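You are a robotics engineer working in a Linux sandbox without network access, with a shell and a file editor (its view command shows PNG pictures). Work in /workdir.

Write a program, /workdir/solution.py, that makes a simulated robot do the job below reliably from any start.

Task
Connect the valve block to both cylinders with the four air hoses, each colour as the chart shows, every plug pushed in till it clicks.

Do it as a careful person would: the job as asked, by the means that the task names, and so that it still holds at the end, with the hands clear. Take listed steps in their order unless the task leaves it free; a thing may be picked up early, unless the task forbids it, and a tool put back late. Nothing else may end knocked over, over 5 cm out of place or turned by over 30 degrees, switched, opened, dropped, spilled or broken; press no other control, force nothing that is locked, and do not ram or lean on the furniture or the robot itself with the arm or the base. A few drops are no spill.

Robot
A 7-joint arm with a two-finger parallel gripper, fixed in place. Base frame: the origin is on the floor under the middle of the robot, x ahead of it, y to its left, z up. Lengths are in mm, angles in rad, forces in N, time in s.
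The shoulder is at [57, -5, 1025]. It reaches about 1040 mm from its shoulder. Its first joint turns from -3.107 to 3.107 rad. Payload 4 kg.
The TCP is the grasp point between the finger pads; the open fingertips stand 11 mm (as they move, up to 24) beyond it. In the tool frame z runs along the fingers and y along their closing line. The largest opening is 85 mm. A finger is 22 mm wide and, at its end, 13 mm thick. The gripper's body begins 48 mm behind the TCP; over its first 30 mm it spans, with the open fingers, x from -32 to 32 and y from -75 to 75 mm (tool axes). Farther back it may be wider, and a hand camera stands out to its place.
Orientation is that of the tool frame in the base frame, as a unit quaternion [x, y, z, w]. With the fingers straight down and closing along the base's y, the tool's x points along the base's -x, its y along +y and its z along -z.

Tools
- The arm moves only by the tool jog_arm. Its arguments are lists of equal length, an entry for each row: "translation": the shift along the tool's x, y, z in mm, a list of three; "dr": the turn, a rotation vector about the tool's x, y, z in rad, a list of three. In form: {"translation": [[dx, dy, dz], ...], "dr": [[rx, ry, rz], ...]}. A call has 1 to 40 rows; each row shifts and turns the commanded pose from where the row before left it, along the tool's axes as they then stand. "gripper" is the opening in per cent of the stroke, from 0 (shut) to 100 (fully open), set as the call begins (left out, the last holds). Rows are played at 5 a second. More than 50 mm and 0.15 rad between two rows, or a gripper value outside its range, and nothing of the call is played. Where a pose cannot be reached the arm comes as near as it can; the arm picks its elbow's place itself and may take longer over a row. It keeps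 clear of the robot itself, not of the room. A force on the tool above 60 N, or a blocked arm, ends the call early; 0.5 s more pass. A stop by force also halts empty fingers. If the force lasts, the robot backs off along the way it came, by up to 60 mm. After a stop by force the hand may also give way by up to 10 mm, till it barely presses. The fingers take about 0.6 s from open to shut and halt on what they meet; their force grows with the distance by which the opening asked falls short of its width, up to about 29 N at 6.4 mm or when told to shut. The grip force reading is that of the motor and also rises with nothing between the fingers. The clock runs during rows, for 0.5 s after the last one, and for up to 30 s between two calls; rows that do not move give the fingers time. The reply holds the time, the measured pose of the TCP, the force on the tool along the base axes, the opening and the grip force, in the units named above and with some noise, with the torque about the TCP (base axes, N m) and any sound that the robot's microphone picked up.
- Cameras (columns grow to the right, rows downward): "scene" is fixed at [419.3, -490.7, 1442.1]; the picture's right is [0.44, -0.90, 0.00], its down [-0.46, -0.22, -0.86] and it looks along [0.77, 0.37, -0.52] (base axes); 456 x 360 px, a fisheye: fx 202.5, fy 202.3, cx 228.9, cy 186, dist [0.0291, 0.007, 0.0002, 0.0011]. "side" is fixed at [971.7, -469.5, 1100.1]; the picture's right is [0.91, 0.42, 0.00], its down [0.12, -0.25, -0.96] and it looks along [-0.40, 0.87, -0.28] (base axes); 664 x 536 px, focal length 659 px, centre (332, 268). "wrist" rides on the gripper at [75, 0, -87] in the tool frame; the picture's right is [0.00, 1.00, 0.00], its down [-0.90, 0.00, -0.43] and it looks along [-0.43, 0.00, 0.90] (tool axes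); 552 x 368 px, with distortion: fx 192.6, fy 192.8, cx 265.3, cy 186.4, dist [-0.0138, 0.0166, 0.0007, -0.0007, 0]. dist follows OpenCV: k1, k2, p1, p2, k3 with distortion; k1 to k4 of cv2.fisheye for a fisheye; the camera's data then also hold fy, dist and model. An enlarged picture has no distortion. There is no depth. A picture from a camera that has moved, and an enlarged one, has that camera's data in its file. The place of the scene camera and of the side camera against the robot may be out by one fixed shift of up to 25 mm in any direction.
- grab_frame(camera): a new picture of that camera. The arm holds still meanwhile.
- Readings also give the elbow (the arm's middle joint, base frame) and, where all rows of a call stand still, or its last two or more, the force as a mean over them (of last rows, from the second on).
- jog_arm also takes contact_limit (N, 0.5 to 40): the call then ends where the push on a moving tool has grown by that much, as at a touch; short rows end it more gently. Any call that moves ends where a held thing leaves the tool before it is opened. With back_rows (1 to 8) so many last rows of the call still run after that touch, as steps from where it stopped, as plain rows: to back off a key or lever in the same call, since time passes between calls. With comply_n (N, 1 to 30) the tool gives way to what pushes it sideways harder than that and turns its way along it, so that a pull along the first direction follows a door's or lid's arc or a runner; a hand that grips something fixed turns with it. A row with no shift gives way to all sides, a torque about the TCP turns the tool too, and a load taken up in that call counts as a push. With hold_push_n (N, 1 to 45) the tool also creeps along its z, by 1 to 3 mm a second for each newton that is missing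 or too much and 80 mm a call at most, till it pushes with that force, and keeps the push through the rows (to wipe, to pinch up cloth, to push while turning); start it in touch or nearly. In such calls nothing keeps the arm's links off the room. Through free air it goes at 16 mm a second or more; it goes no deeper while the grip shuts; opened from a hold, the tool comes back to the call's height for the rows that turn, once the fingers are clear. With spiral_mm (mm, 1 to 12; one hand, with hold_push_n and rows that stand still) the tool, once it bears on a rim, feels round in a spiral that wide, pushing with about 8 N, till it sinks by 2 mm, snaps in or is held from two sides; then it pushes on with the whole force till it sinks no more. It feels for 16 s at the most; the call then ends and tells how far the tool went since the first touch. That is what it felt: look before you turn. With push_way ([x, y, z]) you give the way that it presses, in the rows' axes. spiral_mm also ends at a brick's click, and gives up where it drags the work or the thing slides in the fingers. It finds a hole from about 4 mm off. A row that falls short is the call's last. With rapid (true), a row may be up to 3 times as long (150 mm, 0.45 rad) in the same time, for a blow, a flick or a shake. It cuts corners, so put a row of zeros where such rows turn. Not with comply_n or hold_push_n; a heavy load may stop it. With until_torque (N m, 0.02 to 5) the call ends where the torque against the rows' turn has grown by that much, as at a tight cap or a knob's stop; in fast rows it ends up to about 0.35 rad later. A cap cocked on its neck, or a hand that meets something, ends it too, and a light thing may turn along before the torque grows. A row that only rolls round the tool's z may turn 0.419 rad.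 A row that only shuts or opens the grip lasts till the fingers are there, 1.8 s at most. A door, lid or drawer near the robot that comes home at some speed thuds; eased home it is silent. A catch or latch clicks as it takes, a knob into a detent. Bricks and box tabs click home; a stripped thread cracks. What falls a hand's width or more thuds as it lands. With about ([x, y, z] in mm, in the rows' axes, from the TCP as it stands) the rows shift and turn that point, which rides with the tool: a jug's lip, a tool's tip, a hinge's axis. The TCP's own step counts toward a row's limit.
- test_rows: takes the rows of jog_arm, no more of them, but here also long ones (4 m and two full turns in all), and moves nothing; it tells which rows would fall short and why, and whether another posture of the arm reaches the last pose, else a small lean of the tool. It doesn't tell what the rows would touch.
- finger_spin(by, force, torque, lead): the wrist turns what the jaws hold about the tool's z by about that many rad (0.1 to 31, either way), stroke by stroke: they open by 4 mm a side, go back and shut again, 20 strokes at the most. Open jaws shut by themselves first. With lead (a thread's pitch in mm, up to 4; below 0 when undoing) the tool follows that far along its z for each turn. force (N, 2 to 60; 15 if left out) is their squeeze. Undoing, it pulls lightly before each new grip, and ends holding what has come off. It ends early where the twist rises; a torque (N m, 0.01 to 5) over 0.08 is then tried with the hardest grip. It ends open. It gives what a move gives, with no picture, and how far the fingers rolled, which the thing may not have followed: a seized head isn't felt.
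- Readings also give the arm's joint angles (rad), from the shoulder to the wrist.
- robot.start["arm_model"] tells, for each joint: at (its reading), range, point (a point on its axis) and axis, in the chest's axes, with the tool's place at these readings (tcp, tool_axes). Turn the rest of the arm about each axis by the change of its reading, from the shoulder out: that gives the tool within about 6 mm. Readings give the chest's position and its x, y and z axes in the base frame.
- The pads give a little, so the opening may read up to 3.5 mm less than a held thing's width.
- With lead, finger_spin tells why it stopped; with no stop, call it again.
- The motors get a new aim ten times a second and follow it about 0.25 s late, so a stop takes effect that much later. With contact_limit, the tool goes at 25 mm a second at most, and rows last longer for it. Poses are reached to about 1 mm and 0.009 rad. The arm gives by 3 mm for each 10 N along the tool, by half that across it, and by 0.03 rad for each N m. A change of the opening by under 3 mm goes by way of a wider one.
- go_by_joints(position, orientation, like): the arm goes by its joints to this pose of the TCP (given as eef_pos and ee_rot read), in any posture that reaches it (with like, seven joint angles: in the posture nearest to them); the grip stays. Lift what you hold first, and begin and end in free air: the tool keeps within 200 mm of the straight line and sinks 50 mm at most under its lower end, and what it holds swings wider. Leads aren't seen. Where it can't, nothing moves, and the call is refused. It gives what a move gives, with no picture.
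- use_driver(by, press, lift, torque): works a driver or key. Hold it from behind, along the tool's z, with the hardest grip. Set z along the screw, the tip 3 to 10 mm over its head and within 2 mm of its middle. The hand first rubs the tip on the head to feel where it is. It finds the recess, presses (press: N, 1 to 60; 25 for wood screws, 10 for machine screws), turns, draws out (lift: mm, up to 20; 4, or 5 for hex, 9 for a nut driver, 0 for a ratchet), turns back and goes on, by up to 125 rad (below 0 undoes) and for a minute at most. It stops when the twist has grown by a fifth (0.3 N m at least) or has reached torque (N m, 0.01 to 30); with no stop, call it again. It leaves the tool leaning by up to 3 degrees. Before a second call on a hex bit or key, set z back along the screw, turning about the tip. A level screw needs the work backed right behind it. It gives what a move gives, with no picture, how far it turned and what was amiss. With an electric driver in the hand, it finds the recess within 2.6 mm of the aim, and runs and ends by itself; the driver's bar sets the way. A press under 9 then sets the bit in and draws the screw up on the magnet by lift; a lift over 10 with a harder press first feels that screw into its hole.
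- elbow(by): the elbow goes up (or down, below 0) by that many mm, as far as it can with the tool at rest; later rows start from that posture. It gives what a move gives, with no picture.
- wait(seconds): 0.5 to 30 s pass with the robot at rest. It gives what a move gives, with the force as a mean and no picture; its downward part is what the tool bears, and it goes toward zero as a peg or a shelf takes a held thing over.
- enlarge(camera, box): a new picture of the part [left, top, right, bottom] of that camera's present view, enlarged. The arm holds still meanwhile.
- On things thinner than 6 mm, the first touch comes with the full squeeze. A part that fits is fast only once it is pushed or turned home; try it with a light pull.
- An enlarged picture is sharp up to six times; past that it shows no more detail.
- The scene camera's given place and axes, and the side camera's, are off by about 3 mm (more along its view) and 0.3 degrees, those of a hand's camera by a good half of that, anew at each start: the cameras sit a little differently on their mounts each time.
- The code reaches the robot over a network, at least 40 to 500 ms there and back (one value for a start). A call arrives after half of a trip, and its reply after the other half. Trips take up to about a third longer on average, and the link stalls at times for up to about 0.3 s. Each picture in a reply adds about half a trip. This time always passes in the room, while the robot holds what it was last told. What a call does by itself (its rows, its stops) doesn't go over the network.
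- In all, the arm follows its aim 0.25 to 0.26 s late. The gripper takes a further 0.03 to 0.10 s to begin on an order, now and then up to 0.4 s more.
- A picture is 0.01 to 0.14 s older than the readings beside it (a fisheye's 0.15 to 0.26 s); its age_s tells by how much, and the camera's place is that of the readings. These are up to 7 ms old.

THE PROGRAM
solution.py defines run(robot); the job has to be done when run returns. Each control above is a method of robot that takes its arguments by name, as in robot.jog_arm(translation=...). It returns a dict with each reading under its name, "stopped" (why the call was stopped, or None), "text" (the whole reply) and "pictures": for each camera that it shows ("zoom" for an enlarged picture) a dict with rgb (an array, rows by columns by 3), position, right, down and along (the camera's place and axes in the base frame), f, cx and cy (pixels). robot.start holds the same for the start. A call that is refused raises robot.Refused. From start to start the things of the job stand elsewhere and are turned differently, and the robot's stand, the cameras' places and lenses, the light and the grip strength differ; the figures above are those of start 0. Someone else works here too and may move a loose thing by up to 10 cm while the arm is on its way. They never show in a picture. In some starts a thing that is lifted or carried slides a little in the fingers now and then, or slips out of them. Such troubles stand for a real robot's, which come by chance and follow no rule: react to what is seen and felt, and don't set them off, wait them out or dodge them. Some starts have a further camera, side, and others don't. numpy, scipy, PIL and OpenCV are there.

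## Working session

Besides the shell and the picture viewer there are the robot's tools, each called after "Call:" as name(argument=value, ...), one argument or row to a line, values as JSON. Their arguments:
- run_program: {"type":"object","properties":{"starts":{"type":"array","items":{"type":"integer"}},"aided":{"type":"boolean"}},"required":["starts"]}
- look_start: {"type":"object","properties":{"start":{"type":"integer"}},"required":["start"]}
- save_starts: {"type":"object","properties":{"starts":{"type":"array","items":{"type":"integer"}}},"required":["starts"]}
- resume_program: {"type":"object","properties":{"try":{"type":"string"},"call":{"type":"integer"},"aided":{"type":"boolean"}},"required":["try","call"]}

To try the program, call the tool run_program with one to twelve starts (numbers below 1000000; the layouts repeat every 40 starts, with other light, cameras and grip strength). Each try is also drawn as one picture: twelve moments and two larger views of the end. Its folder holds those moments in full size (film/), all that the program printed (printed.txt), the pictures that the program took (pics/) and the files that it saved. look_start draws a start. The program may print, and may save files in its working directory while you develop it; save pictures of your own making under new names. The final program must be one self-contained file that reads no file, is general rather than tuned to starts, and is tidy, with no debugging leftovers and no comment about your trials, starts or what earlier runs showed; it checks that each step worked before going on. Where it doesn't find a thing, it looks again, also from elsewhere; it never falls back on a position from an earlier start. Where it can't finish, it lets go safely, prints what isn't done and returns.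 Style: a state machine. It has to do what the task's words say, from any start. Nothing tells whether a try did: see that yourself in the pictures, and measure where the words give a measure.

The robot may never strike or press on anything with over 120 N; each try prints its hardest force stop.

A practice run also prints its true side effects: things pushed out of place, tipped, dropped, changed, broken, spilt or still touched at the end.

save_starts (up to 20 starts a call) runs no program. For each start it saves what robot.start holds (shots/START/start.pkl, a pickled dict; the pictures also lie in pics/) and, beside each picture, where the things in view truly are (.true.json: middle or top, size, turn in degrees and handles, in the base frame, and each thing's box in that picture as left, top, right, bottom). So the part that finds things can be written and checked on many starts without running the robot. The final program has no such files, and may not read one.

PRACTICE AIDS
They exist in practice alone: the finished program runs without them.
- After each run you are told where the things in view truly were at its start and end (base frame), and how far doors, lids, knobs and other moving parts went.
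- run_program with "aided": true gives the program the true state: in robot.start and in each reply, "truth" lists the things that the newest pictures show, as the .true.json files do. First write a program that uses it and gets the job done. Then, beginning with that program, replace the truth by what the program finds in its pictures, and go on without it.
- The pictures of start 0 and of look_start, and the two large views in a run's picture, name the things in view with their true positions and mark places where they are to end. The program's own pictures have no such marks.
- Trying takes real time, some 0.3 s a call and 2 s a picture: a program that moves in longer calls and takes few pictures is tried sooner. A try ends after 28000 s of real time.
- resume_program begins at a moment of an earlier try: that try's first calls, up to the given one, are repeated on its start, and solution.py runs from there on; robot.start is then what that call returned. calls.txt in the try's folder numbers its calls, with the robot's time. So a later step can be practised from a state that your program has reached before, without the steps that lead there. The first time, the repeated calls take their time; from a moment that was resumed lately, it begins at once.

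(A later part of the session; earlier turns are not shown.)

View /workdir/tmp/side0.png

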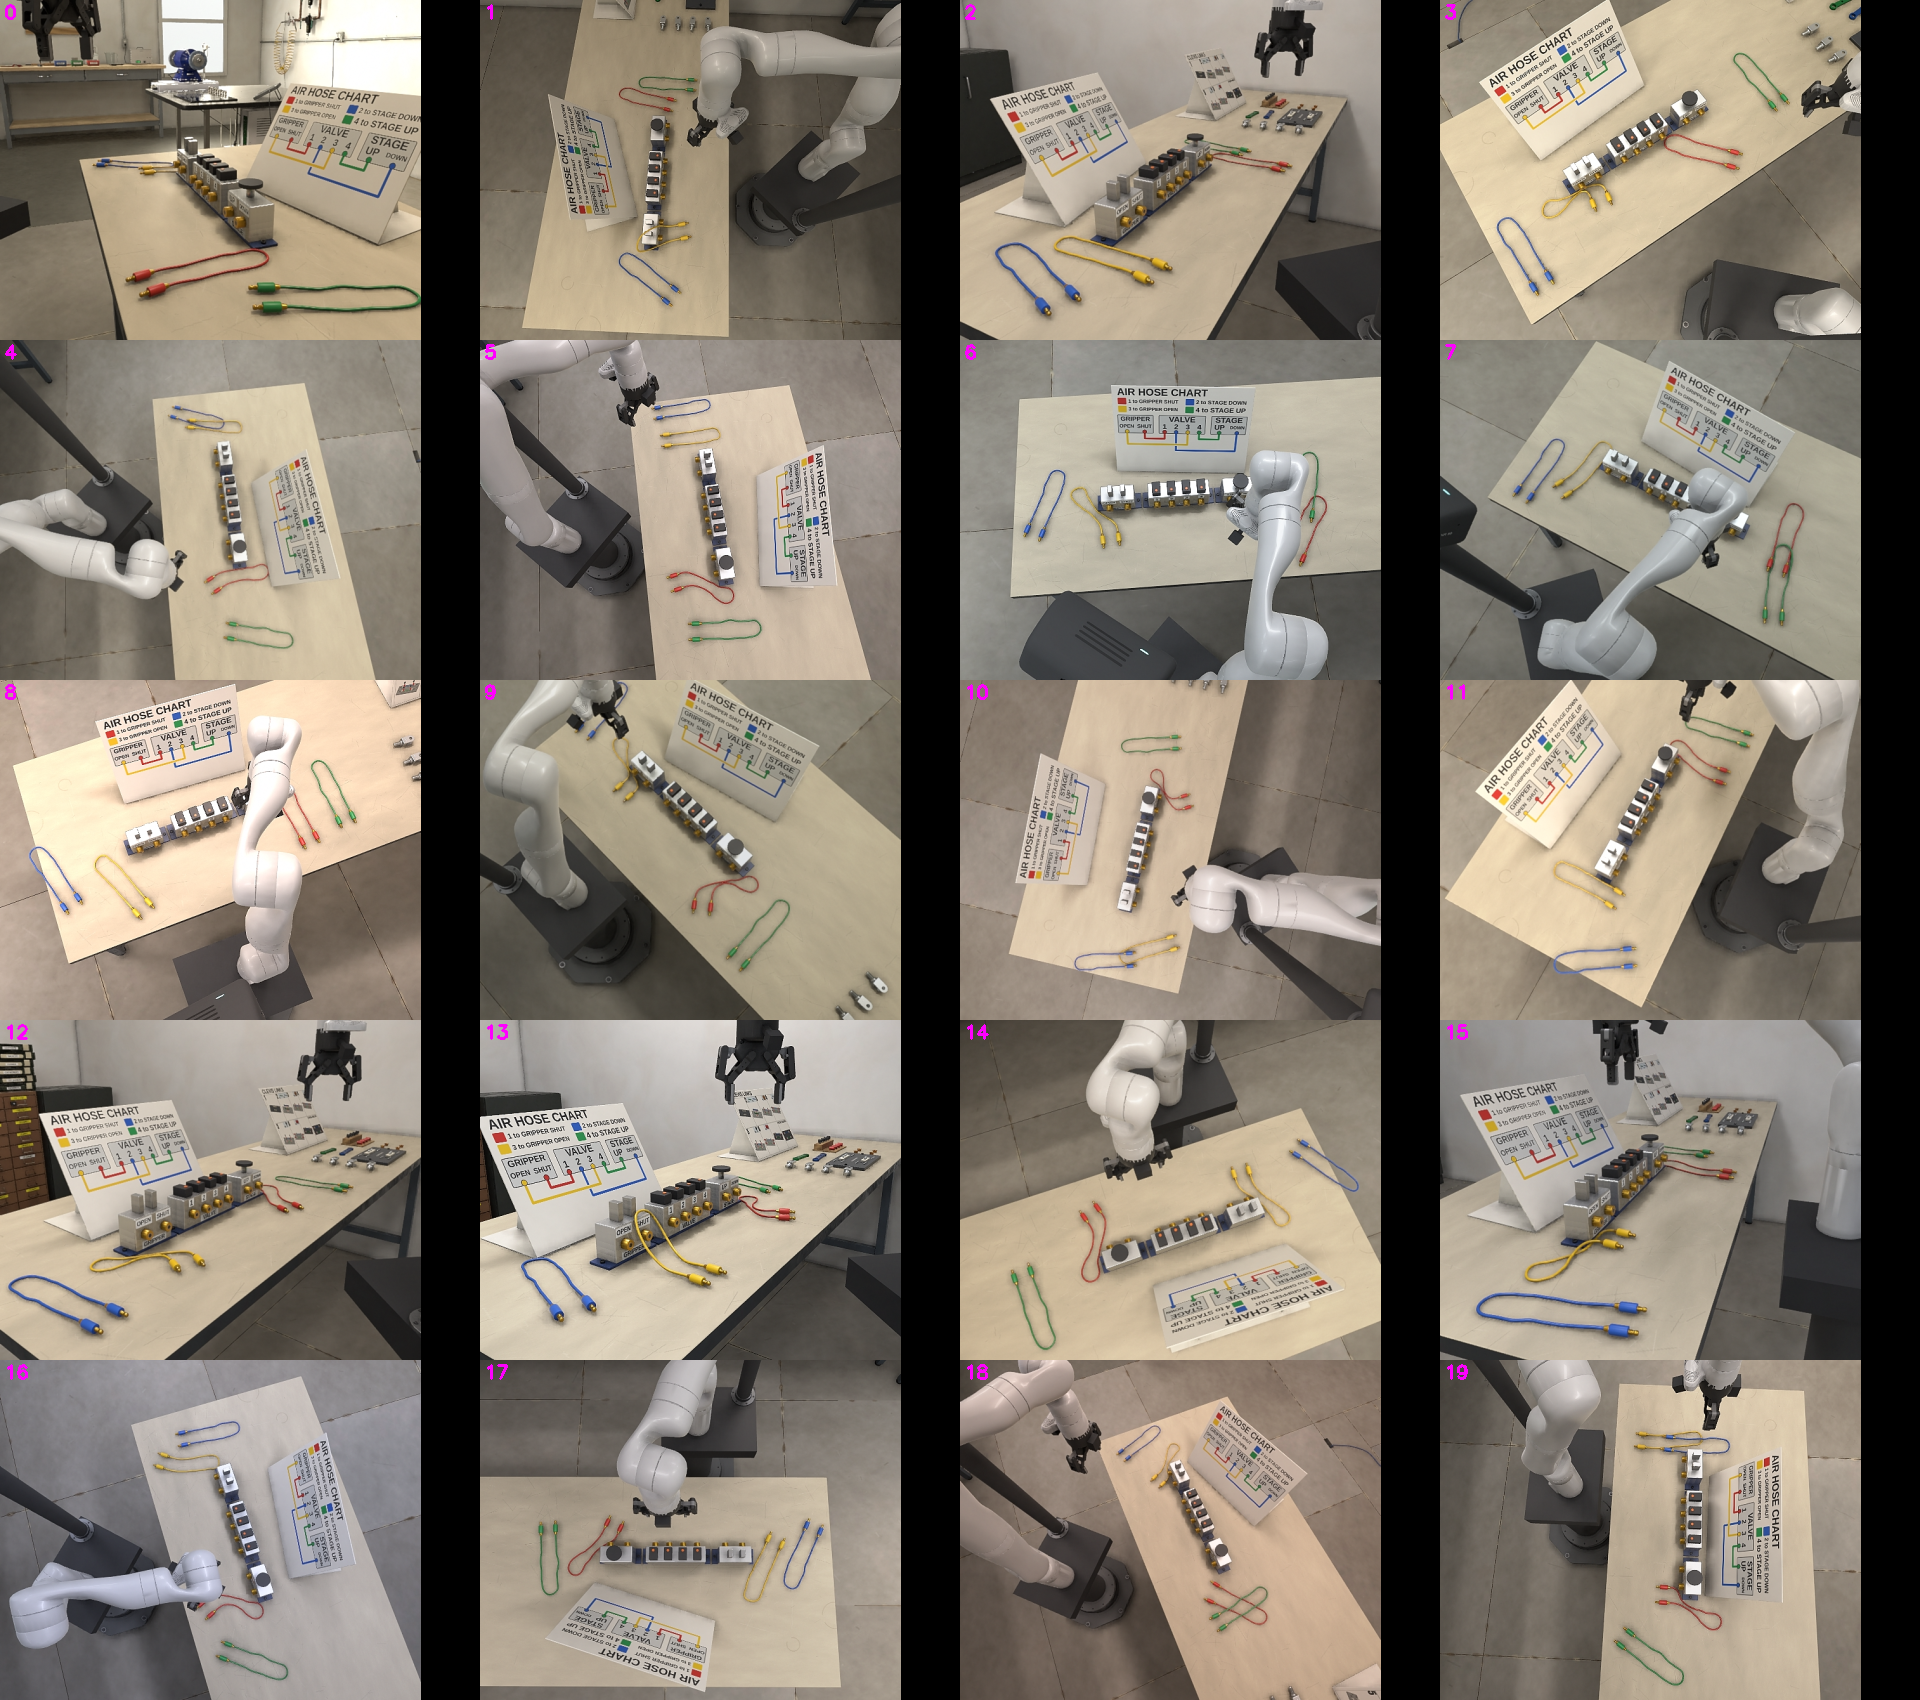

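View /workdir/tmp/wrist0.png

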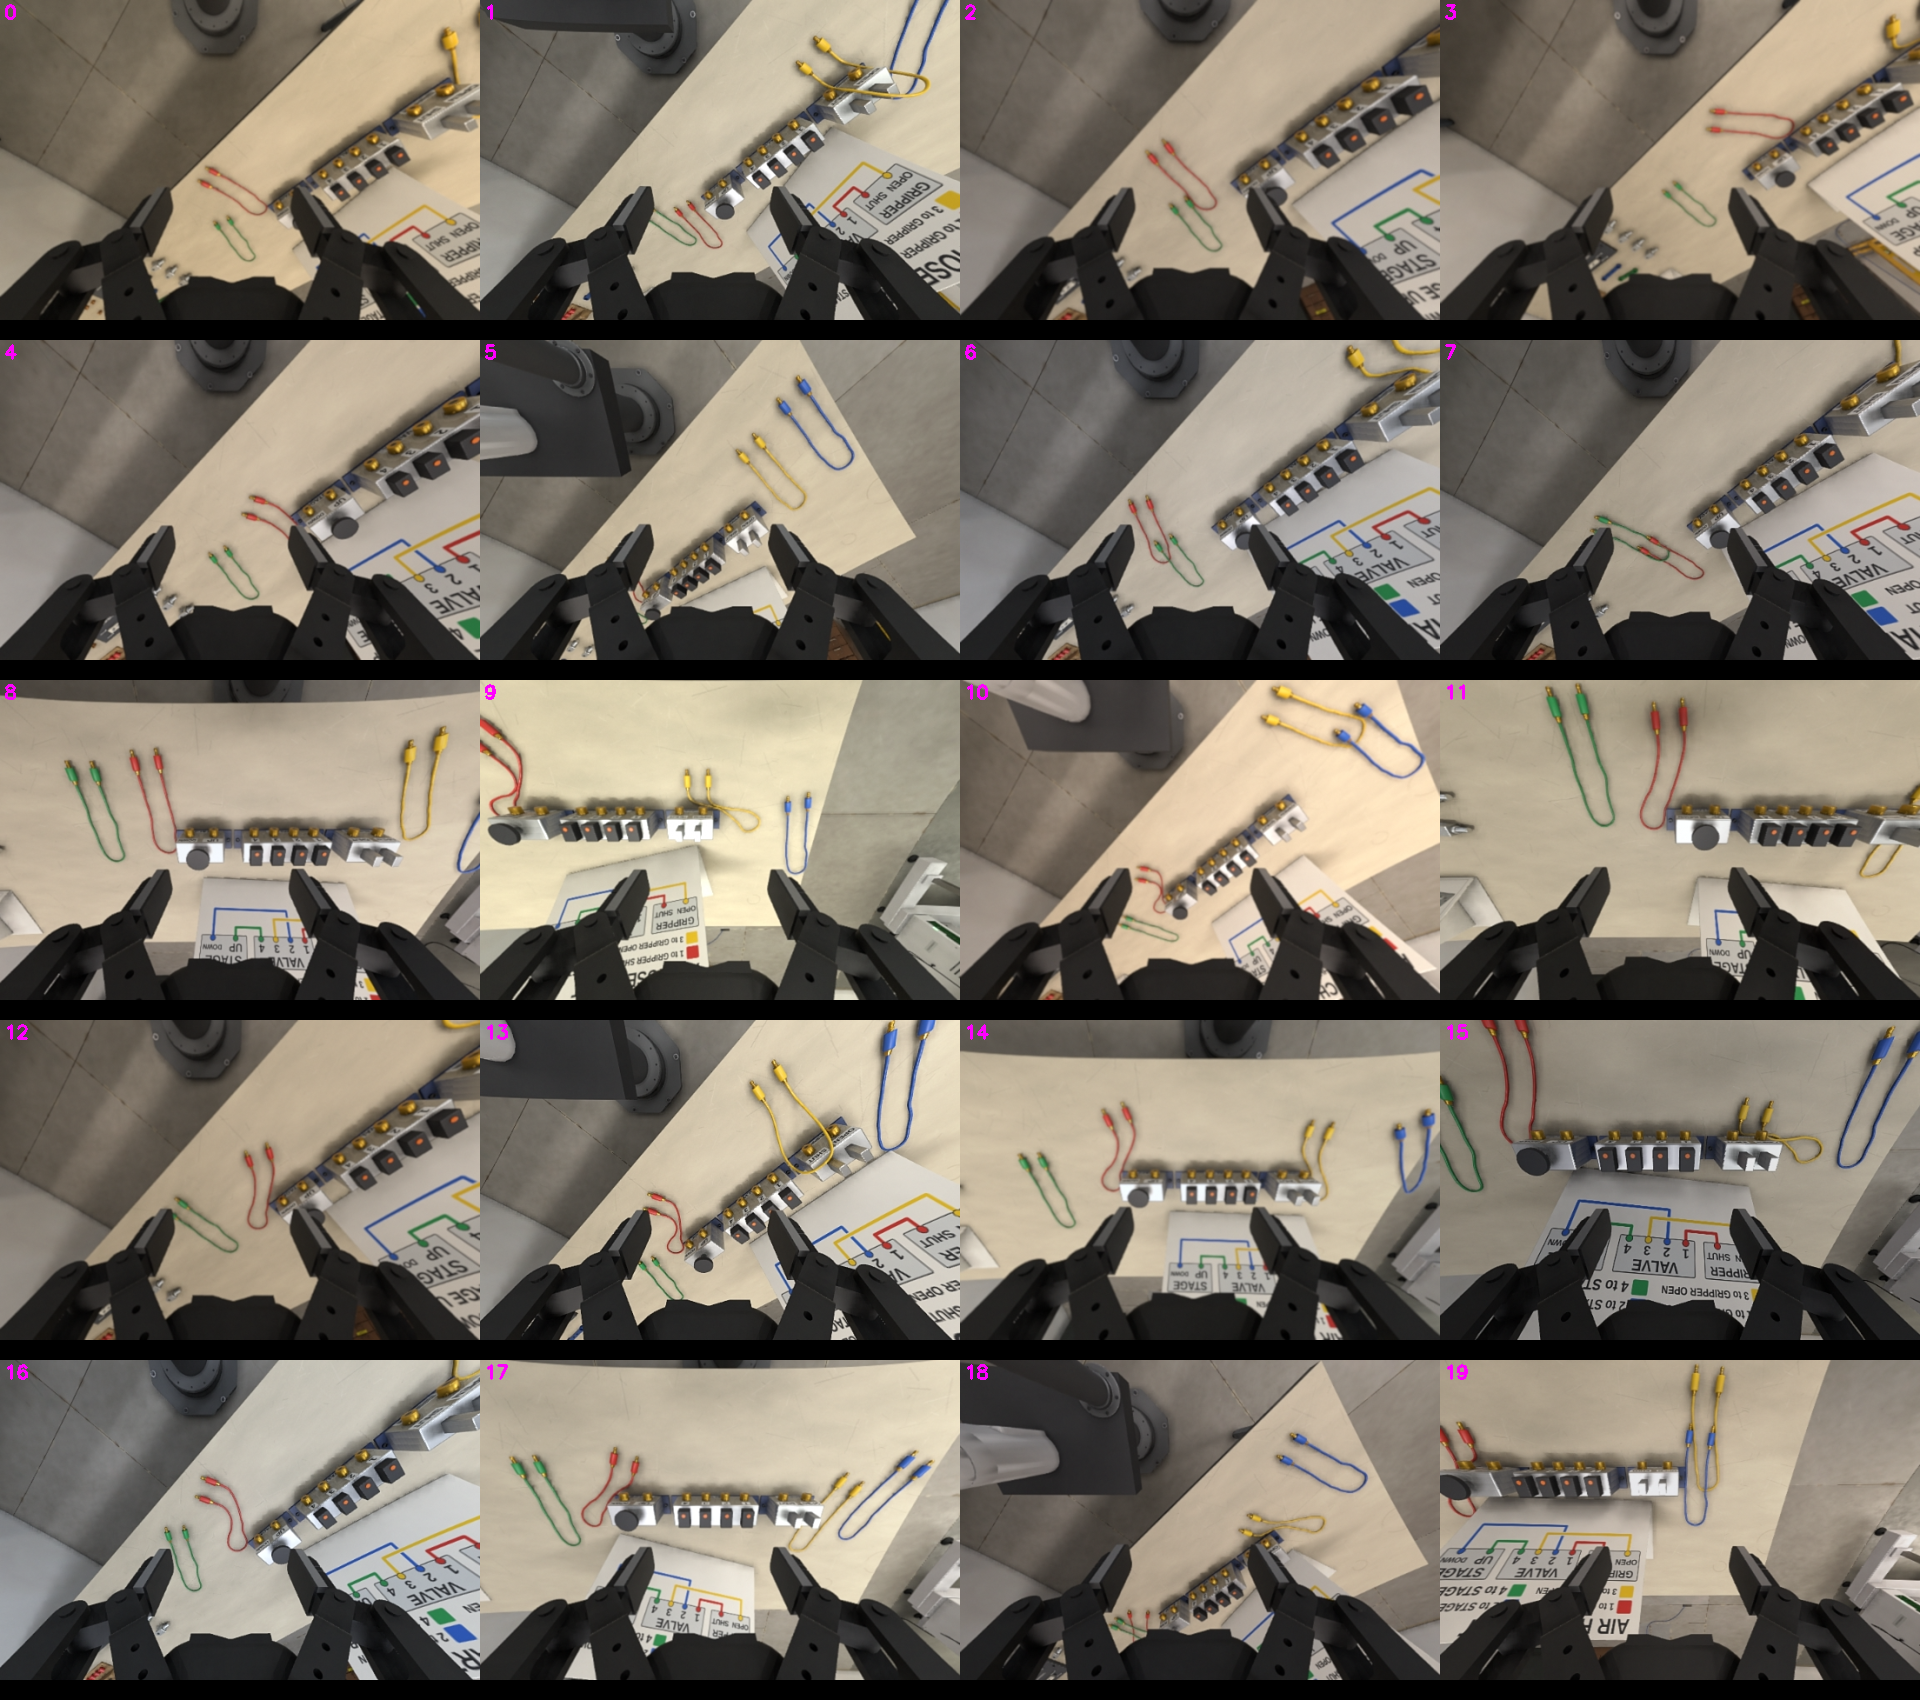

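View /workdir/tmp/side1.png

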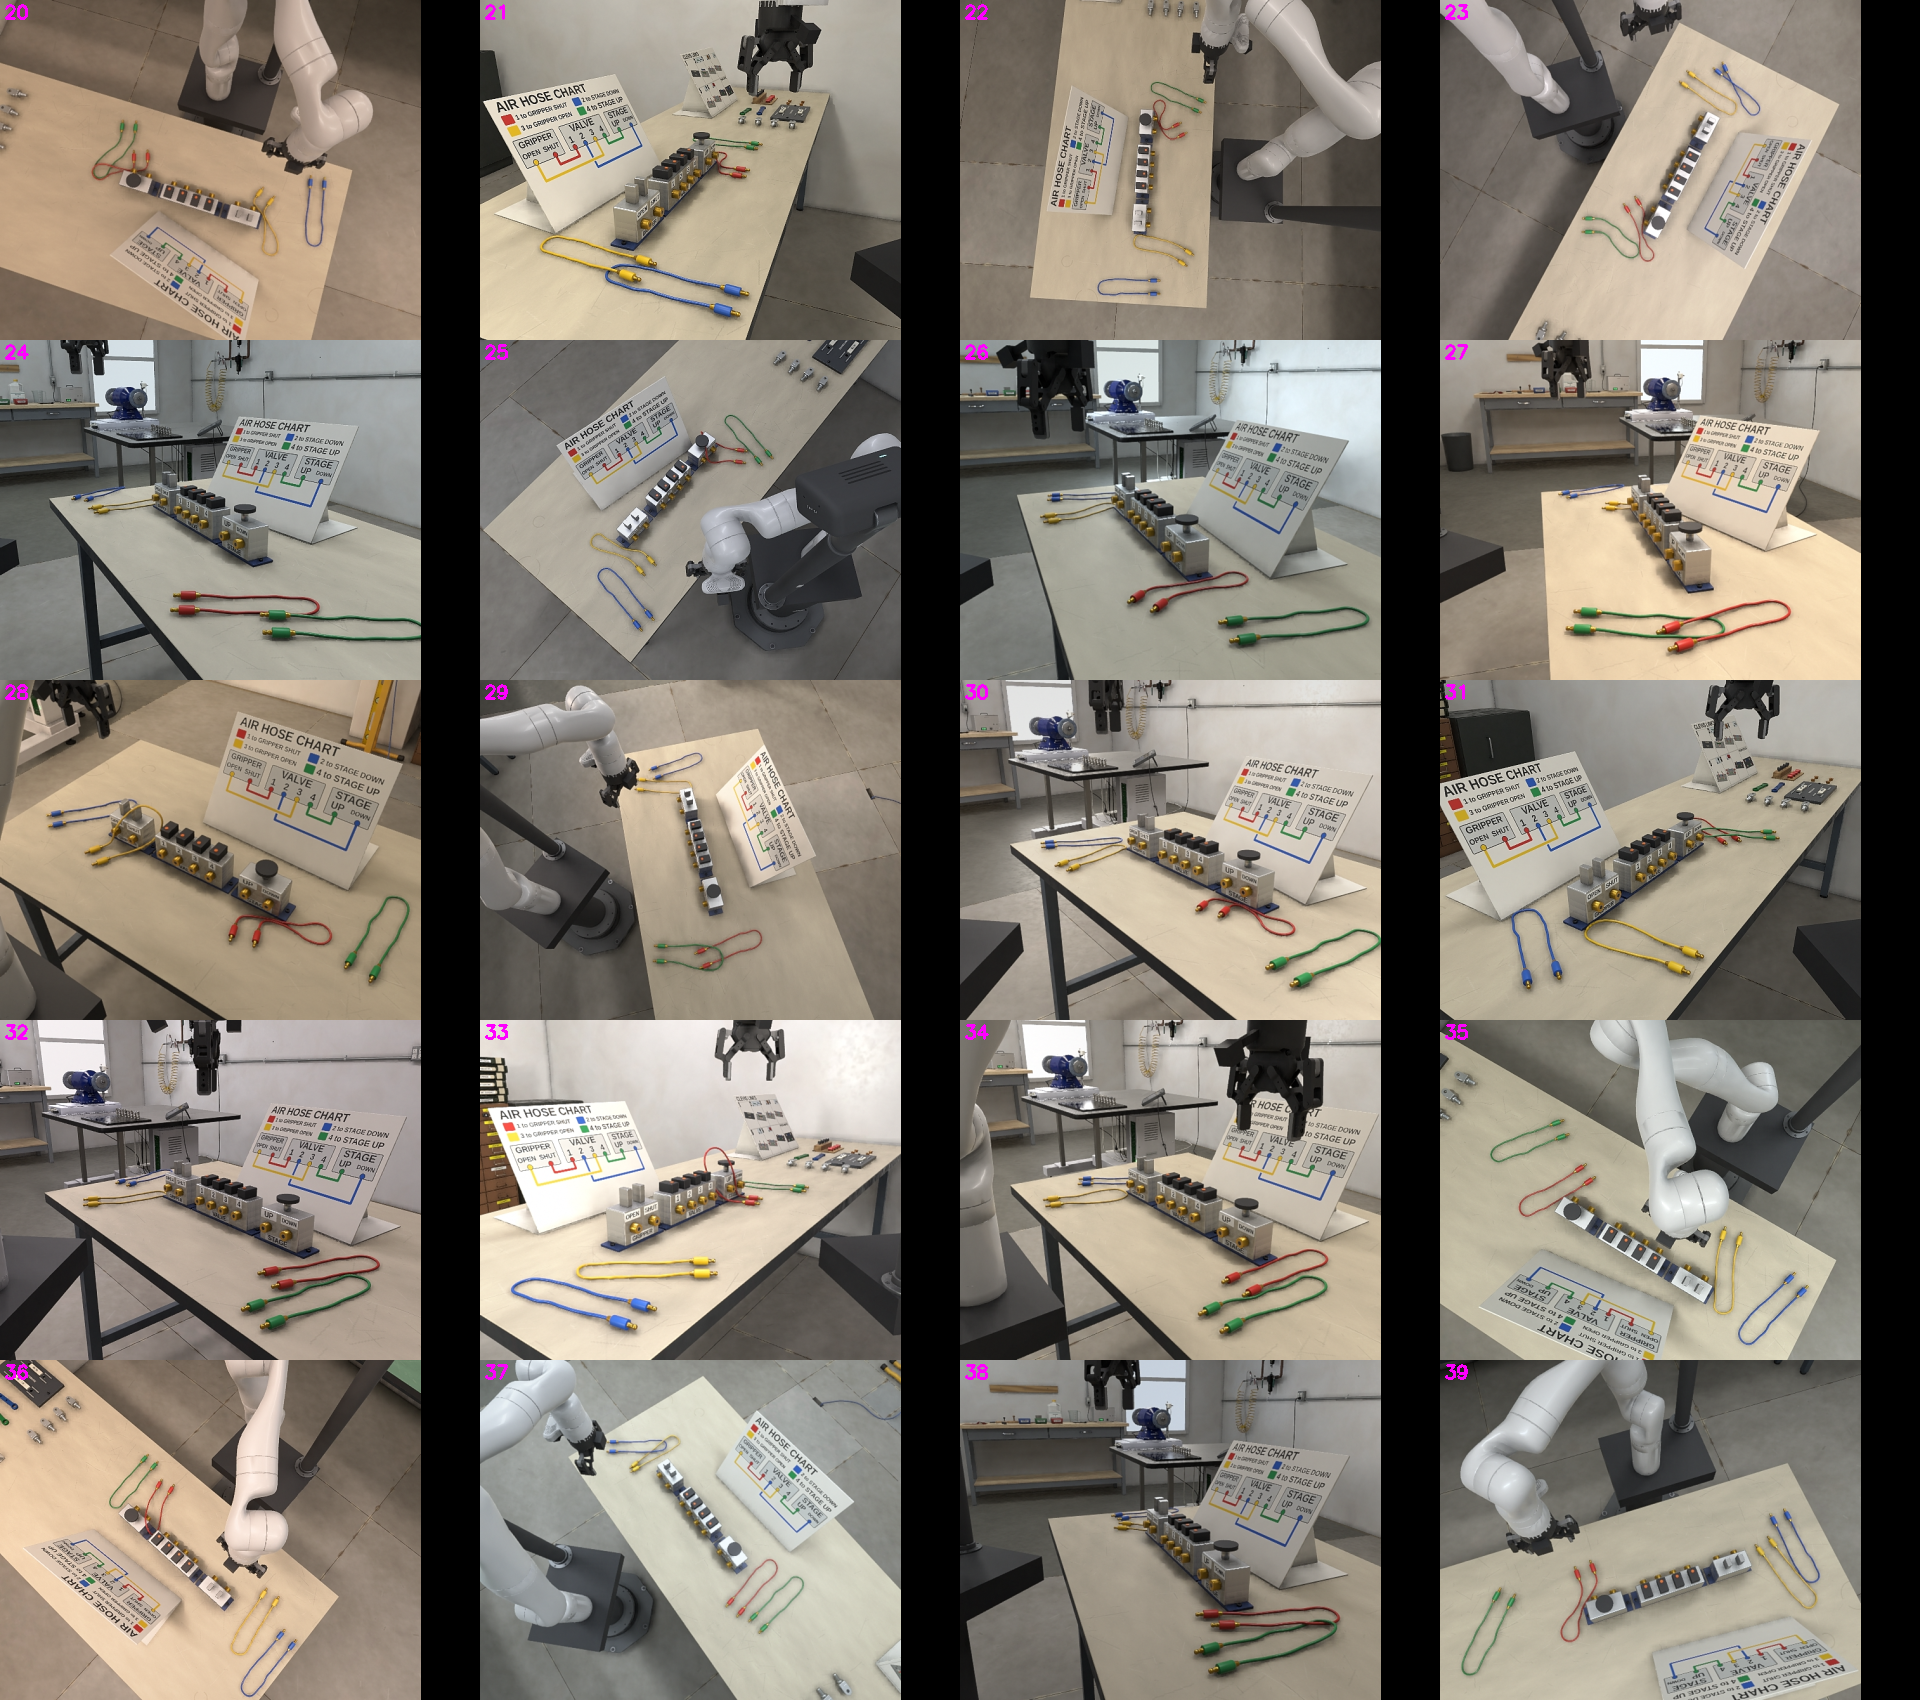

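```bash
cd /workdir; python3 -c "
import json
for i in range(40):
    T={}
    for c in ['scene','side','wrist']:
        for t in json.load(open(f'shots/{i}/pics/000_{c}.true.json'))['things']:
            T[(t['name'],tuple(t['centre']))]=t
    print(i,' | '.join('%s %s y%d t%d'%(t['name'][0],[int(v) for v in t['centre']],t['yaw'],t['tilt']) for t in T.values() if 'plug' in t['name']), set(t['name'] for t in T.values() if 'plug' not in t['name'] and 'hose' not in t['name']) or '')
"
```

```text
0 r [609, 32, 747] y-31 t90 | r [652, 7, 747] y-31 t90 | b [106, 580, 747] y-68 t90 | b [125, 533, 747] y-68 t90 | y [273, 564, 747] y-50 t90 | y [305, 526, 747] y-47 t90 | g [799, 83, 747] y-63 t90 | g [821, 38, 747] y-63 t90 
1 r [631, 241, 747] y-59 t90 | r [657, 198, 747] y-59 t90 | b [82, 731, 747] y-79 t90 | b [92, 682, 747] y-79 t90 | y [198, 540, 747] y-32 t90 | y [241, 513, 747] y-32 t90 | g [635, 106, 747] y-48 t90 | g [668, 69, 747] y-48 t90 
2 r [565, -26, 747] y-56 t90 | r [593, -68, 747] y-56 t90 | b [156, 630, 747] y-68 t90 | b [175, 584, 747] y-68 t90 | y [180, 467, 747] y-55 t90 | y [209, 426, 747] y-55 t90 | g [729, 22, 747] y-60 t90 | g [755, -21, 747] y-60 t90 
3 r [448, 210, 747] y-6 t90 | r [498, 205, 747] y-6 t90 | b [-13, 705, 747] y-43 t90 | b [23, 671, 747] y-43 t90 | y [249, 601, 747] y-55 t90 | y [278, 560, 747] y-55 t90 | g [687, 105, 747] y-47 t90 | g [721, 69, 747] y-47 t90 
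4 r [551, 116, 747] y-19 t90 | r [598, 99, 747] y-19 t90 | b [-21, 611, 747] y-64 t90 | b [-6, 564, 747] y-71 t90 | y [71, 603, 747] y-56 t90 | y [87, 571, 747] y-56 t90 | g [714, 42, 747] y-62 t90 | g [737, -2, 747] y-62 t90 
5 r [445, 132, 747] y-35 t90 | r [486, 103, 747] y-35 t90 | b [-32, 638, 747] y-42 t90 | b [5, 605, 747] y-42 t90 | y [75, 560, 747] y-45 t90 | y [111, 525, 747] y-45 t90 | g [603, 50, 747] y-51 t90 | g [634, 11, 747] y-51 t90 
6 r [550, 65, 747] y-76 t90 | r [562, 16, 747] y-76 t90 | b [72, 729, 747] y-66 t90 | b [93, 683, 747] y-66 t90 | y [203, 522, 747] y-39 t90 | y [241, 491, 747] y-39 t90 | g [674, 125, 747] y-63 t90 | g [700, 77, 748] y-62 t87 
7 r [681, 69, 747] y-39 t90 | r [720, 38, 747] y-39 t90 | b [-7, 536, 747] y-46 t90 | b [27, 500, 747] y-46 t90 | y [126, 521, 747] y-70 t90 | y [143, 474, 747] y-70 t90 | g [610, -69, 747] y-25 t90 | g [655, -90, 747] y-25 t90 
8 r [359, -295, 747] y-87 t90 | r [362, -345, 747] y-87 t90 | b [425, 474, 747] y-73 t90 | b [439, 426, 747] y-73 t90 | y [329, 272, 747] y-68 t90 | y [348, 225, 747] y-68 t90 | g [383, -435, 747] y-90 t90 | g [382, -485, 747] y-90 t90 
9 r [296, -288, 747] y-53 t90 | r [326, -327, 747] y-53 t90 | b [444, 412, 747] y-78 t90 | b [454, 363, 747] y-78 t90 | y [393, 160, 747] y-90 t90 | y [393, 111, 747] y-90 t90 | g [278, -465, 747] y-87 t90 | g [280, -515, 747] y-87 t90 
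10 r [506, 111, 747] y-15 t90 | r [555, 98, 747] y-15 t90 | b [89, 646, 747] y-28 t90 | b [134, 622, 748] y-28 t89 | y [54, 464, 747] y-16 t90 | y [102, 450, 747] y-16 t90 | g [740, 24, 747] y-29 t90 | g [784, 0, 747] y-29 t90 
11 r [347, -200, 747] y-83 t90 | r [352, -249, 747] y-83 t90 | b [345, 474, 747] y-59 t90 | b [370, 432, 747] y-59 t90 | y [483, 342, 747] y-96 t90 | y [477, 293, 748] y-96 t90 | g [331, -374, 747] y-84 t90 | g [336, -424, 747] y-84 t90 
12 r [453, 260, 747] y-68 t90 | r [471, 214, 747] y-68 t90 | b [4, 683, 747] y-42 t90 | b [41, 650, 747] y-42 t90 | y [176, 553, 747] y-71 t90 | y [191, 506, 747] y-71 t90 | g [592, 42, 747] y-45 t90 | g [627, 7, 747] y-45 t90 
13 r [394, 250, 747] y-24 t90 | r [440, 230, 747] y-23 t90 | b [51, 756, 747] y-68 t90 | b [70, 710, 747] y-68 t90 | y [115, 526, 747] y-49 t90 | y [148, 488, 748] y-49 t91 | g [638, 213, 747] y-69 t90 | g [656, 167, 747] y-69 t90 
14 r [366, -343, 747] y-72 t90 | r [381, -390, 747] y-72 t90 | b [383, 358, 748] y-55 t90 | b [412, 317, 747] y-55 t90 | y [409, 151, 747] y-95 t90 | y [405, 101, 747] y-95 t90 | g [486, -584, 747] y-85 t90 | g [490, -633, 747] y-85 t90 
15 r [331, -226, 747] y-91 t90 | r [330, -276, 747] y-91 t90 | b [364, 432, 747] y-83 t90 | b [370, 382, 747] y-83 t90 | y [471, 218, 747] y-96 t90 | y [465, 169, 747] y-97 t90 | g [436, -402, 747] y-102 t90 | g [426, -451, 747] y-102 t90 
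16 r [455, 139, 747] y-21 t90 | r [501, 121, 747] y-21 t90 | b [84, 673, 747] y-50 t90 | b [117, 635, 747] y-50 t90 | y [69, 564, 747] y-81 t90 | y [77, 515, 747] y-81 t90 | g [599, 62, 747] y-83 t90 | g [605, 13, 747] y-83 t90 
17 r [443, -263, 747] y-113 t90 | r [423, -309, 747] y-113 t90 | b [453, 422, 747] y-115 t90 | b [432, 377, 747] y-115 t90 | y [500, 289, 747] y-116 t90 | y [478, 244, 747] y-116 t90 | g [444, -487, 747] y-85 t90 | g [449, -537, 747] y-85 t90 
18 r [633, 196, 747] y-100 t90 | r [632, 128, 747] y-91 t90 | b [28, 608, 747] y-24 t90 | b [74, 588, 747] y-24 t90 | y [226, 540, 747] y-20 t90 | y [273, 523, 747] y-20 t90 | g [669, 82, 748] y-42 t87 | g [708, 53, 748] y-36 t88 
19 r [401, -342, 747] y-91 t90 | r [400, -392, 747] y-91 t90 | b [404, 197, 747] y-96 t90 | b [399, 147, 747] y-96 t90 | y [306, 204, 747] y-94 t90 | y [303, 154, 747] y-94 t90 | g [296, -489, 747] y-124 t90 | g [268, -530, 747] y-124 t90 
20 r [387, -168, 747] y-70 t90 | r [403, -215, 747] y-70 t90 | b [290, 471, 747] y-80 t90 | b [299, 422, 747] y-80 t90 | y [409, 305, 747] y-112 t90 | y [391, 258, 747] y-112 t90 | g [296, -248, 747] y-76 t90 | g [308, -296, 747] y-76 t90 
21 r [574, 238, 747] y-42 t90 | r [611, 204, 747] y-42 t90 | b [115, 524, 747] y-46 t90 | b [150, 488, 747] y-46 t90 | y [256, 635, 748] y-50 t89 | y [287, 597, 747] y-51 t90 | g [768, 76, 747] y-50 t90 | g [801, 38, 747] y-50 t90 
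22 r [342, -132, 747] y-59 t90 | r [368, -175, 747] y-59 t90 | b [419, 515, 747] y-87 t90 | b [422, 465, 747] y-87 t90 | y [315, 392, 747] y-119 t90 | y [291, 349, 747] y-119 t90 | g [286, -243, 747] y-112 t90 | g [267, -290, 747] y-112 t90 
23 r [515, 184, 747] y-74 t90 | r [529, 136, 747] y-74 t90 | b [122, 656, 749] y98 t96 | b [129, 625, 747] y123 t90 | y [109, 525, 747] y-54 t90 | y [140, 486, 747] y-52 t90 | g [522, -12, 747] y-18 t90 | g [569, -27, 747] y-17 t90 
24 r [648, 43, 747] y-76 t90 | r [660, -5, 747] y-76 t90 | b [98, 588, 747] y-8 t90 | b [148, 581, 747] y-8 t90 | y [218, 499, 747] y-41 t90 | y [255, 467, 747] y-41 t90 | g [803, 16, 747] y-78 t90 | g [814, -33, 747] y-78 t90 
25 r [447, 202, 747] y-15 t90 | r [496, 189, 747] y-15 t90 | b [-102, 620, 747] y-55 t90 | b [-73, 580, 747] y-55 t90 | y [76, 599, 747] y-53 t90 | y [106, 559, 747] y-53 t90 | g [445, 131, 747] y-62 t90 | g [468, 87, 747] y-62 t90 
26 r [533, 178, 747] y-13 t90 | r [581, 166, 747] y-13 t90 | b [-3, 673, 747] y-55 t90 | b [25, 632, 747] y-55 t90 | y [107, 492, 747] y-42 t90 | y [144, 459, 747] y-42 t90 | g [708, 166, 747] y-55 t90 | g [736, 125, 747] y-55 t90 
27 r [661, 113, 748] y-31 t87 | r [698, 84, 747] y-33 t90 | b [-10, 628, 747] y-19 t90 | b [38, 612, 747] y-19 t90 | y [197, 614, 747] y-66 t90 | y [217, 568, 747] y-66 t90 | g [519, 85, 747] y-64 t90 | g [541, 40, 747] y-64 t90 
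28 r [426, -253, 747] y-73 t90 | r [441, -300, 747] y-73 t90 | b [496, 370, 747] y-126 t90 | b [467, 330, 747] y-126 t90 | y [449, 175, 747] y-114 t90 | y [428, 129, 747] y-114 t90 | g [498, -481, 747] y-93 t90 | g [496, -531, 747] y-93 t90 
29 r [632, 153, 747] y-38 t90 | r [672, 122, 747] y-38 t90 | b [62, 695, 747] y-34 t90 | b [103, 666, 747] y-34 t90 | y [52, 619, 747] y-64 t90 | y [74, 574, 747] y-64 t90 | g [504, 94, 747] y-60 t90 | g [529, 50, 747] y-60 t90 
30 r [510, 320, 747] y-25 t90 | r [555, 298, 747] y-25 t90 | b [18, 693, 747] y-66 t90 | b [36, 656, 747] y-67 t90 | y [128, 524, 747] y-27 t90 | y [169, 497, 747] y-25 t90 | g [640, 132, 747] y-50 t90 | g [672, 93, 747] y-50 t90 
31 r [596, 217, 747] y-75 t90 | r [609, 169, 747] y-75 t90 | b [105, 735, 747] y-78 t90 | b [117, 686, 747] y-78 t90 | y [82, 483, 747] y-44 t90 | y [118, 448, 747] y-44 t90 | g [592, 64, 747] y-15 t90 | g [640, 51, 747] y-15 t90 
32 r [563, 97, 747] y-63 t90 | r [586, 52, 747] y-63 t90 | b [98, 662, 747] y-28 t90 | b [142, 638, 747] y-28 t90 | y [73, 476, 747] y-68 t90 | y [92, 430, 747] y-68 t90 | g [535, -18, 747] y-55 t90 | g [564, -59, 747] y-55 t90 
33 r [417, 289, 747] y-29 t90 | r [461, 266, 747] y-29 t90 | b [-93, 635, 747] y-36 t90 | b [-52, 606, 747] y-36 t90 | y [32, 497, 747] y-9 t90 | y [82, 490, 747] y-9 t90 | g [521, 109, 747] y-35 t90 | g [562, 80, 747] y-35 t90 
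34 r [437, -234, 747] y-89 t90 | r [438, -284, 747] y-89 t90 | b [468, 458, 747] y-116 t90 | b [446, 413, 747] y-116 t90 | y [316, 347, 747] y-102 t90 | y [306, 298, 747] y-102 t90 | g [347, -279, 747] y-90 t90 | g [346, -329, 747] y-90 t90 
35 r [435, -292, 747] y-113 t90 | r [415, -338, 747] y-113 t90 | b [393, 410, 747] y-107 t90 | b [379, 362, 747] y-107 t90 | y [356, 185, 747] y-78 t90 | y [366, 136, 747] y-78 t90 | g [359, -442, 747] y-127 t90 | g [329, -481, 747] y-127 t90 
36 r [365, -158, 747] y-76 t90 | r [380, -208, 747] y-74 t90 | b [499, 534, 747] y-90 t90 | b [499, 484, 747] y-91 t90 | y [425, 402, 747] y-83 t90 | y [431, 352, 747] y-83 t90 | g [336, -276, 747] y-86 t90 | g [340, -326, 747] y-86 t90 
37 r [584, 101, 747] y-34 t90 | r [626, 73, 747] y-34 t90 | b [27, 673, 747] y-79 t90 | b [36, 628, 747] y-80 t90 | y [138, 582, 747] y-38 t90 | y [147, 563, 747] y-47 t90 | g [670, 61, 747] y-40 t90 | g [708, 29, 747] y-40 t90 
38 r [641, 102, 747] y-60 t90 | r [679, 77, 748] y-65 t88 | b [131, 623, 747] y-34 t90 | b [172, 595, 747] y-34 t90 | y [209, 544, 747] y-75 t90 | y [223, 496, 747] y-75 t90 | g [678, -1, 747] y-41 t90 | g [713, -35, 747] y-41 t90 
39 r [355, -270, 747] y-85 t90 | r [359, -320, 747] y-85 t90 | b [387, 371, 747] y-88 t90 | b [388, 321, 747] y-88 t90 | y [456, 286, 747] y-75 t90 | y [468, 238, 747] y-75 t90 | g [379, -527, 747] y-130 t90 | g [347, -565, 747] y-130 t90 
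```

```bash
cd /workdir; cat > lib0.py <<'E'
import numpy as np, cv2, pickle
from scipy.spatial.transform import Rotation as Rot
def rays(pic, uv):
    uv=np.asarray(uv,float).reshape(-1,1,2)
    K=np.array([[pic['f'],0,pic['cx']],[0,pic.get('fy',pic['f']),pic['cy']],[0,0,1.]])
    if pic.get('model')=='fisheye': n=cv2.fisheye.undistortPoints(uv,K,np.asarray(pic['dist'],float))
    elif pic.get('dist') is not None: n=cv2.undistortPointsIter(uv,K,np.asarray(pic['dist'],float),None,None,(3,30,1e-8))
    else: n=(uv-K[:2,2])/[K[0,0],K[1,1]]
    n=n.reshape(-1,2)
    d=n[:,:1]*pic['right']+n[:,1:]*pic['down']+pic['along']
    return d/np.linalg.norm(d,axis=1,keepdims=True)
def onz(pic,uv,z):
    d=rays(pic,uv); p=np.asarray(pic['position'])
    return p+d*((z-p[2])/d[:,2])[:,None]
def proj(pic,P):
    P=np.asarray(P,float).reshape(-1,3)-pic['position']
    c=np.stack([P@pic['right'],P@pic['down'],P@pic['along']],1)
    x,y=c[:,0]/c[:,2],c[:,1]/c[:,2]
    if pic.get('model')=='fisheye':
        r=np.hypot(c[:,0],c[:,1]); th=np.arctan2(r,c[:,2]); k=pic['dist']
        td=th*(1+k[0]*th**2+k[1]*th**4+k[2]*th**6+k[3]*th**8)
        x,y=c[:,0]*td/r,c[:,1]*td/r
    elif pic.get('dist') is not None:
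        k1,k2,p1,p2,k3=pic['dist']; r2=x*x+y*y; s=1+k1*r2+k2*r2**2+k3*r2**3
        x,y=x*s+2*p1*x*y+p2*(r2+2*x*x),y*s+p1*(r2+2*y*y)+2*p2*x*y
    return np.stack([x*pic['f']+pic['cx'],y*pic.get('fy',pic['f'])+pic['cy']],1)
E
python3 -c "
from lib0 import *
d=pickle.load(open('shots/17/start.pkl','rb'))
p=d['pictures']['wrist']
cv2.imwrite('tmp/a.png',cv2.resize(p['rgb'][100:230,120:440,::-1],None,fx=4,fy=4,interpolation=cv2.INTER_CUBIC))
s=552/480
print(onz(p,[[(633-480)*s,(1495-1360)*s],[(810-480)*s,(1497-1360)*s]],775))
"
```

```text
[[ 505.33780211 -269.12274636  775.        ]
 [ 510.12183398  159.69763261  775.        ]]
```

View /workdir/tmp/a.png

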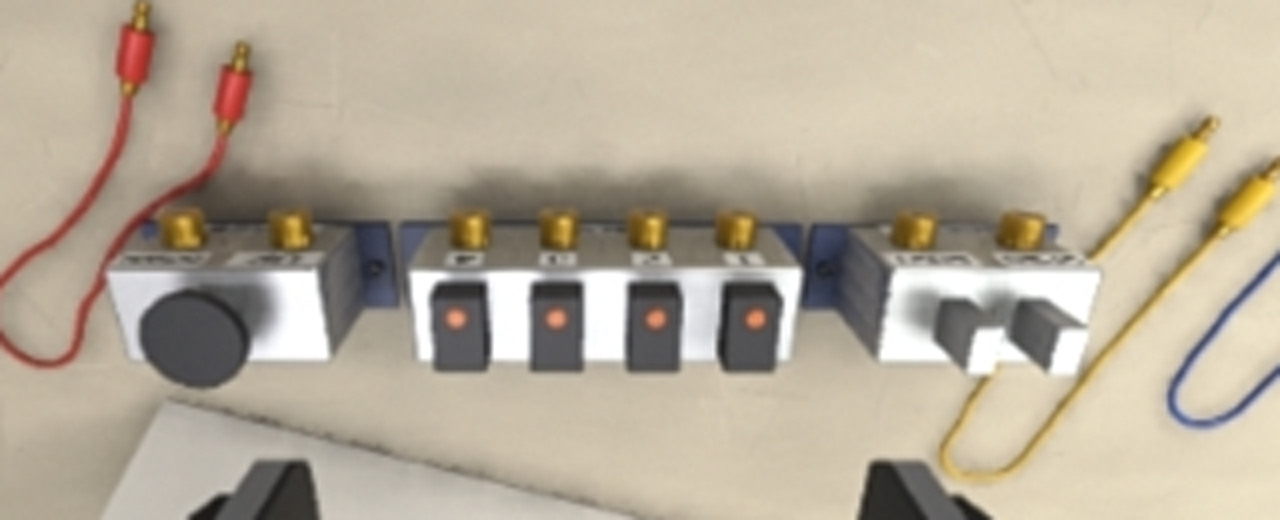

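```bash
cd /workdir; cat > arm0.py <<'E'

def toolR(yaw, pitch=0.0):
    """yaw: heading of tool -x ; pitch>0: fingers lean to point along heading"""
    base=Rot.from_quat([0,1,0,0])
    return Rot.from_rotvec([0,0,yaw])*Rot.from_rotvec([0,-pitch,0])*base
class Arm:
    def __init__(s,robot):
        s.r=robot; s.last=robot.start; s.p=np.array(s.last['eef_pos']); s.R=Rot.from_quat(s.last['ee_rot'])
    def rows(s,p,R,step=45,turn=0.14,n=None):
        d=np.asarray(p,float)-s.p; rv=(s.R.inv()*R).as_rotvec()
        n=n or int(max(1,np.ceil(np.linalg.norm(d)/step),np.ceil(np.linalg.norm(rv)/turn)))
        T=[];D=[]
        for i in range(n):
            Ri=s.R*Rot.from_rotvec(rv*i/n)
            T.append(Ri.inv().apply(d/n).tolist());D.append((rv/n).tolist())
        return T,D
    def go(s,p,R,step=45,turn=0.14,still=0,**kw):
        T,D=s.rows(p,R,step,turn)
        T+=[[0,0,0]]*still;D+=[[0,0,0]]*still
        o=s.r.jog_arm(translation=T,dr=D,**kw); s.last=o
        s.p=np.array(p,float);s.R=R
        e=np.array(o['eef_pos'])-s.p; er=(Rot.from_quat(o['ee_rot'])*R.inv()).as_rotvec()
        print('go',np.round(p,1),'err',np.round(e,1),np.round(er,4),'F',o['force'],'gap',o['finger_gap'],'stop',o['stopped'],list(o['pictures']),'t',o['t'])
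        if o['stopped']:
            s.p=np.array(o['eef_pos']);s.R=Rot.from_quat(o['ee_rot'])
        return o
E
cat lib0.py arm0.py > solution.py; cat >> solution.py <<'E'
def run(robot):
    import os,sys
    print(os.getcwd(), os.path.exists('/workdir/lib0.py'), sys.version)
    print([a for a in dir(robot) if not a.startswith('_')])
    a=Arm(robot); P={}
    def shot(name,box=None):
        o=robot.grab_frame(camera='wrist') if box is None else robot.enlarge(camera='wrist',box=box)
        k=list(o['pictures'])[0]; p=o['pictures'][k]; P[name]=p
        print(name,k,{a:(b if a!='rgb' else b.shape) for a,b in p.items()}, o.get('t'), list(o))
    o=a.go([420,-55,900],toolR(0,0.3)); print(o['text'])
    shot('a')
    shot('a1',[170,60,380,200])
    a.go([400,-55,800],toolR(0,0.7))
    shot('b');shot('b1',[200,60,340,180])
    a.go([400,-245,860],toolR(0,0.5))
    shot('c');shot('c1',[200,40,340,160])
    a.go([400,135,860],toolR(0,0.5))
    shot('d');shot('d1',[200,40,340,160])
    a.go([470,135,950],toolR(0,0))
    shot('e');shot('e1',[200,40,340,160])
    a.go([470,-55,950],toolR(0,0))
    shot('f');shot('f1',[170,40,370,180])
    a.go([440,-487,830],toolR(0,0))
    shot('g');shot('g1',[220,120,310,210])
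    pickle.dump(P,open('P.pkl','wb'))
E
```

```text
(no output)
```

Call:
run_program(
  starts=[17],
)

```text
start 17: the program ran to its end; ended at 31 s after 21 calls; force stops 0; side effects: none; picture: runs/004_start17/film.png
truly, at the start (base frame, mm): red air hose middle [531.0, -363.0, 743.0]; red plug middle [443.0, -263.0, 747.0], turned -113.0 degrees; red plug middle [423.0, -309.0, 747.0], turned -113.0 degrees; blue air hose middle [558.0, 345.0, 743.0]; blue plug middle [453.0, 422.0, 747.0], turned -115.0 degrees; blue plug middle [432.0, 377.0, 747.0], turned -115.0 degrees; yellow air hose middle [604.0, 211.0, 743.0]; yellow plug middle [500.0, 289.0, 747.0], turned -116.0 degrees; yellow plug middle [478.0, 244.0, 747.0], turned -116.0 degrees; green air hose middle [574.0, -500.0, 743.0]; green plug middle [444.0, -487.0, 747.0], turned -85.0 degrees; green plug middle [449.0, -537.0, 747.0], turned -85.0 degrees; hose chart middle [783.0, -170.0, 873.0], turned -107.0 degrees
truly, at the end (base frame, mm): red air hose middle [531.0, -363.0, 743.0]; red plug middle [443.0, -263.0, 747.0], turned -113.0 degrees; red plug middle [423.0, -309.0, 747.0], turned -113.0 degrees; blue air hose middle [558.0, 345.0, 743.0]; blue plug middle [453.0, 422.0, 747.0], turned -115.0 degrees; blue plug middle [432.0, 377.0, 747.0], turned -115.0 degrees; yellow air hose middle [604.0, 211.0, 743.0]; yellow plug middle [500.0, 289.0, 747.0], turned -116.0 degrees; yellow plug middle [478.0, 244.0, 747.0], turned -116.0 degrees; green air hose middle [574.0, -500.0, 743.0]; green plug middle [444.0, -487.0, 747.0], turned -85.0 degrees; green plug middle [449.0, -537.0, 747.0], turned -85.0 degrees; steel clevis fork middle [430.0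, -812.0, 752.0], turned 84.0 degrees; steel clevis fork middle [495.0, -812.0, 752.0], turned 92.0 degrees; steel clevis fork middle [358.0, -812.0, 752.0], turned 94.0 degrees; steel clevis fork middle [565.0, -812.0, 752.0], turned 87.0 degrees
p None [] t 21.0
e wrist {'position': array([ 471.3,  134.4, 1096.3]), 'right': array([-0.0027,  1.    , -0.0015]), 'down': array([0.9835, 0.003 , 0.1807]), 'along': array([ 1.808e-01, -9.000e-04, -9.835e-01]), 'f': 192.6, 'cx': 265.3, 'cy': 186.4, 'fy': 192.8, 'dist': array([-0.0138,  0.0166,  0.0007, -0.0007,  0.    ]), 'model': 'radial', 'age_s': 0.084, 'rgb': (368, 552, 3)} None ['stopped', 'text', 'taken', 'pictures']
e1 zoom {'position': array([ 471.2,  134.4, 1096.4]), 'right': array([-0.0028,  1.    , -0.0013]), 'down': array([0.9835, 0.003 , 0.1809]), 'along': array([ 1.809e-01, -8.000e-04, -9.835e-01]), 'f': 595.0, 'cx': 261.0, 'cy': 453.6, 'age_s': 0.094, 'rgb': (372, 552, 3)} None ['stopped', 'text', '3.09 times; it has an f, cx and cy of its own', 'pictures']
go [470 -55 950] err [49.5  1.2 42.8] [0.004  0.2629 0.004 ] F [0.5, 0.0, -0.9] gap 85.3 stop None [] t 24.5
f wrist {'position': array([ 470.9,  -54.8, 1097.5]), 'right': array([-0.0031,  1.    , -0.0018]), 'down': array([0.9835, 0.0034, 0.181 ]), 'along': array([ 0.181 , -0.0013, -0.9835]), 'f': 192.6, 'cx': 265.3, 'cy': 186.4, 'fy': 192.8, 'dist': array([-0.0138,  0.0166,  0.0007, -0.0007,  0.    ]), 'model': 'radial', 'age_s': 0.071, 'rgb': (368, 552, 3)} None ['stopped', 'text', 'taken', 'pictures']
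f1 zoom {'position': array([ 470.6,  -54.8, 1097.6]), 'right': array([-0.0029,  1.    , -0.0017]), 'down': array([0.9834, 0.0031, 0.1812]), 'along': array([ 0.1812, -0.0012, -0.9834]), 'f': 510.6, 'cx': 263.1, 'cy': 389.2, 'age_s': 0.087, 'rgb': (372, 552, 3)} None ['stopped', 'text', '2.65 times; it has an f, cx and cy of its own', 'pictures']
go [ 440 -487  830] err [19.5  1.8 54.5] [0.004  0.2629 0.004 ] F [0.3, 0.1, -0.3] gap 85.3 stop None [] t 28.9
g wrist {'position': array([ 409.8, -486.3,  989.2]), 'right': array([-0.0023,  1.    , -0.0018]), 'down': array([0.9835, 0.0026, 0.1809]), 'along': array([ 0.1809, -0.0013, -0.9835]), 'f': 192.6, 'cx': 265.3, 'cy': 186.4, 'fy': 192.8, 'dist': array([-0.0138,  0.0166,  0.0007, -0.0007,  0.    ]), 'model': 'radial', 'age_s': 0.091, 'rgb': (368, 552, 3)} None ['stopped', 'text', 'taken', 'pictures']
g1 zoom {'position': array([ 409.8, -486.2,  989.5]), 'right': array([-0.0024,  1.    , -0.002 ]), 'down': array([0.9834, 0.0027, 0.1813]), 'along': array([ 0.1813, -0.0016, -0.9834]), 'f': 795.4, 'cx': 277.0, 'cy': 274.6, 'age_s': 0.091, 'rgb': (372, 552, 3)} None ['stopped', 'text', '4.13 times; it has an f, cx and cy of its own', 'pictures']
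```

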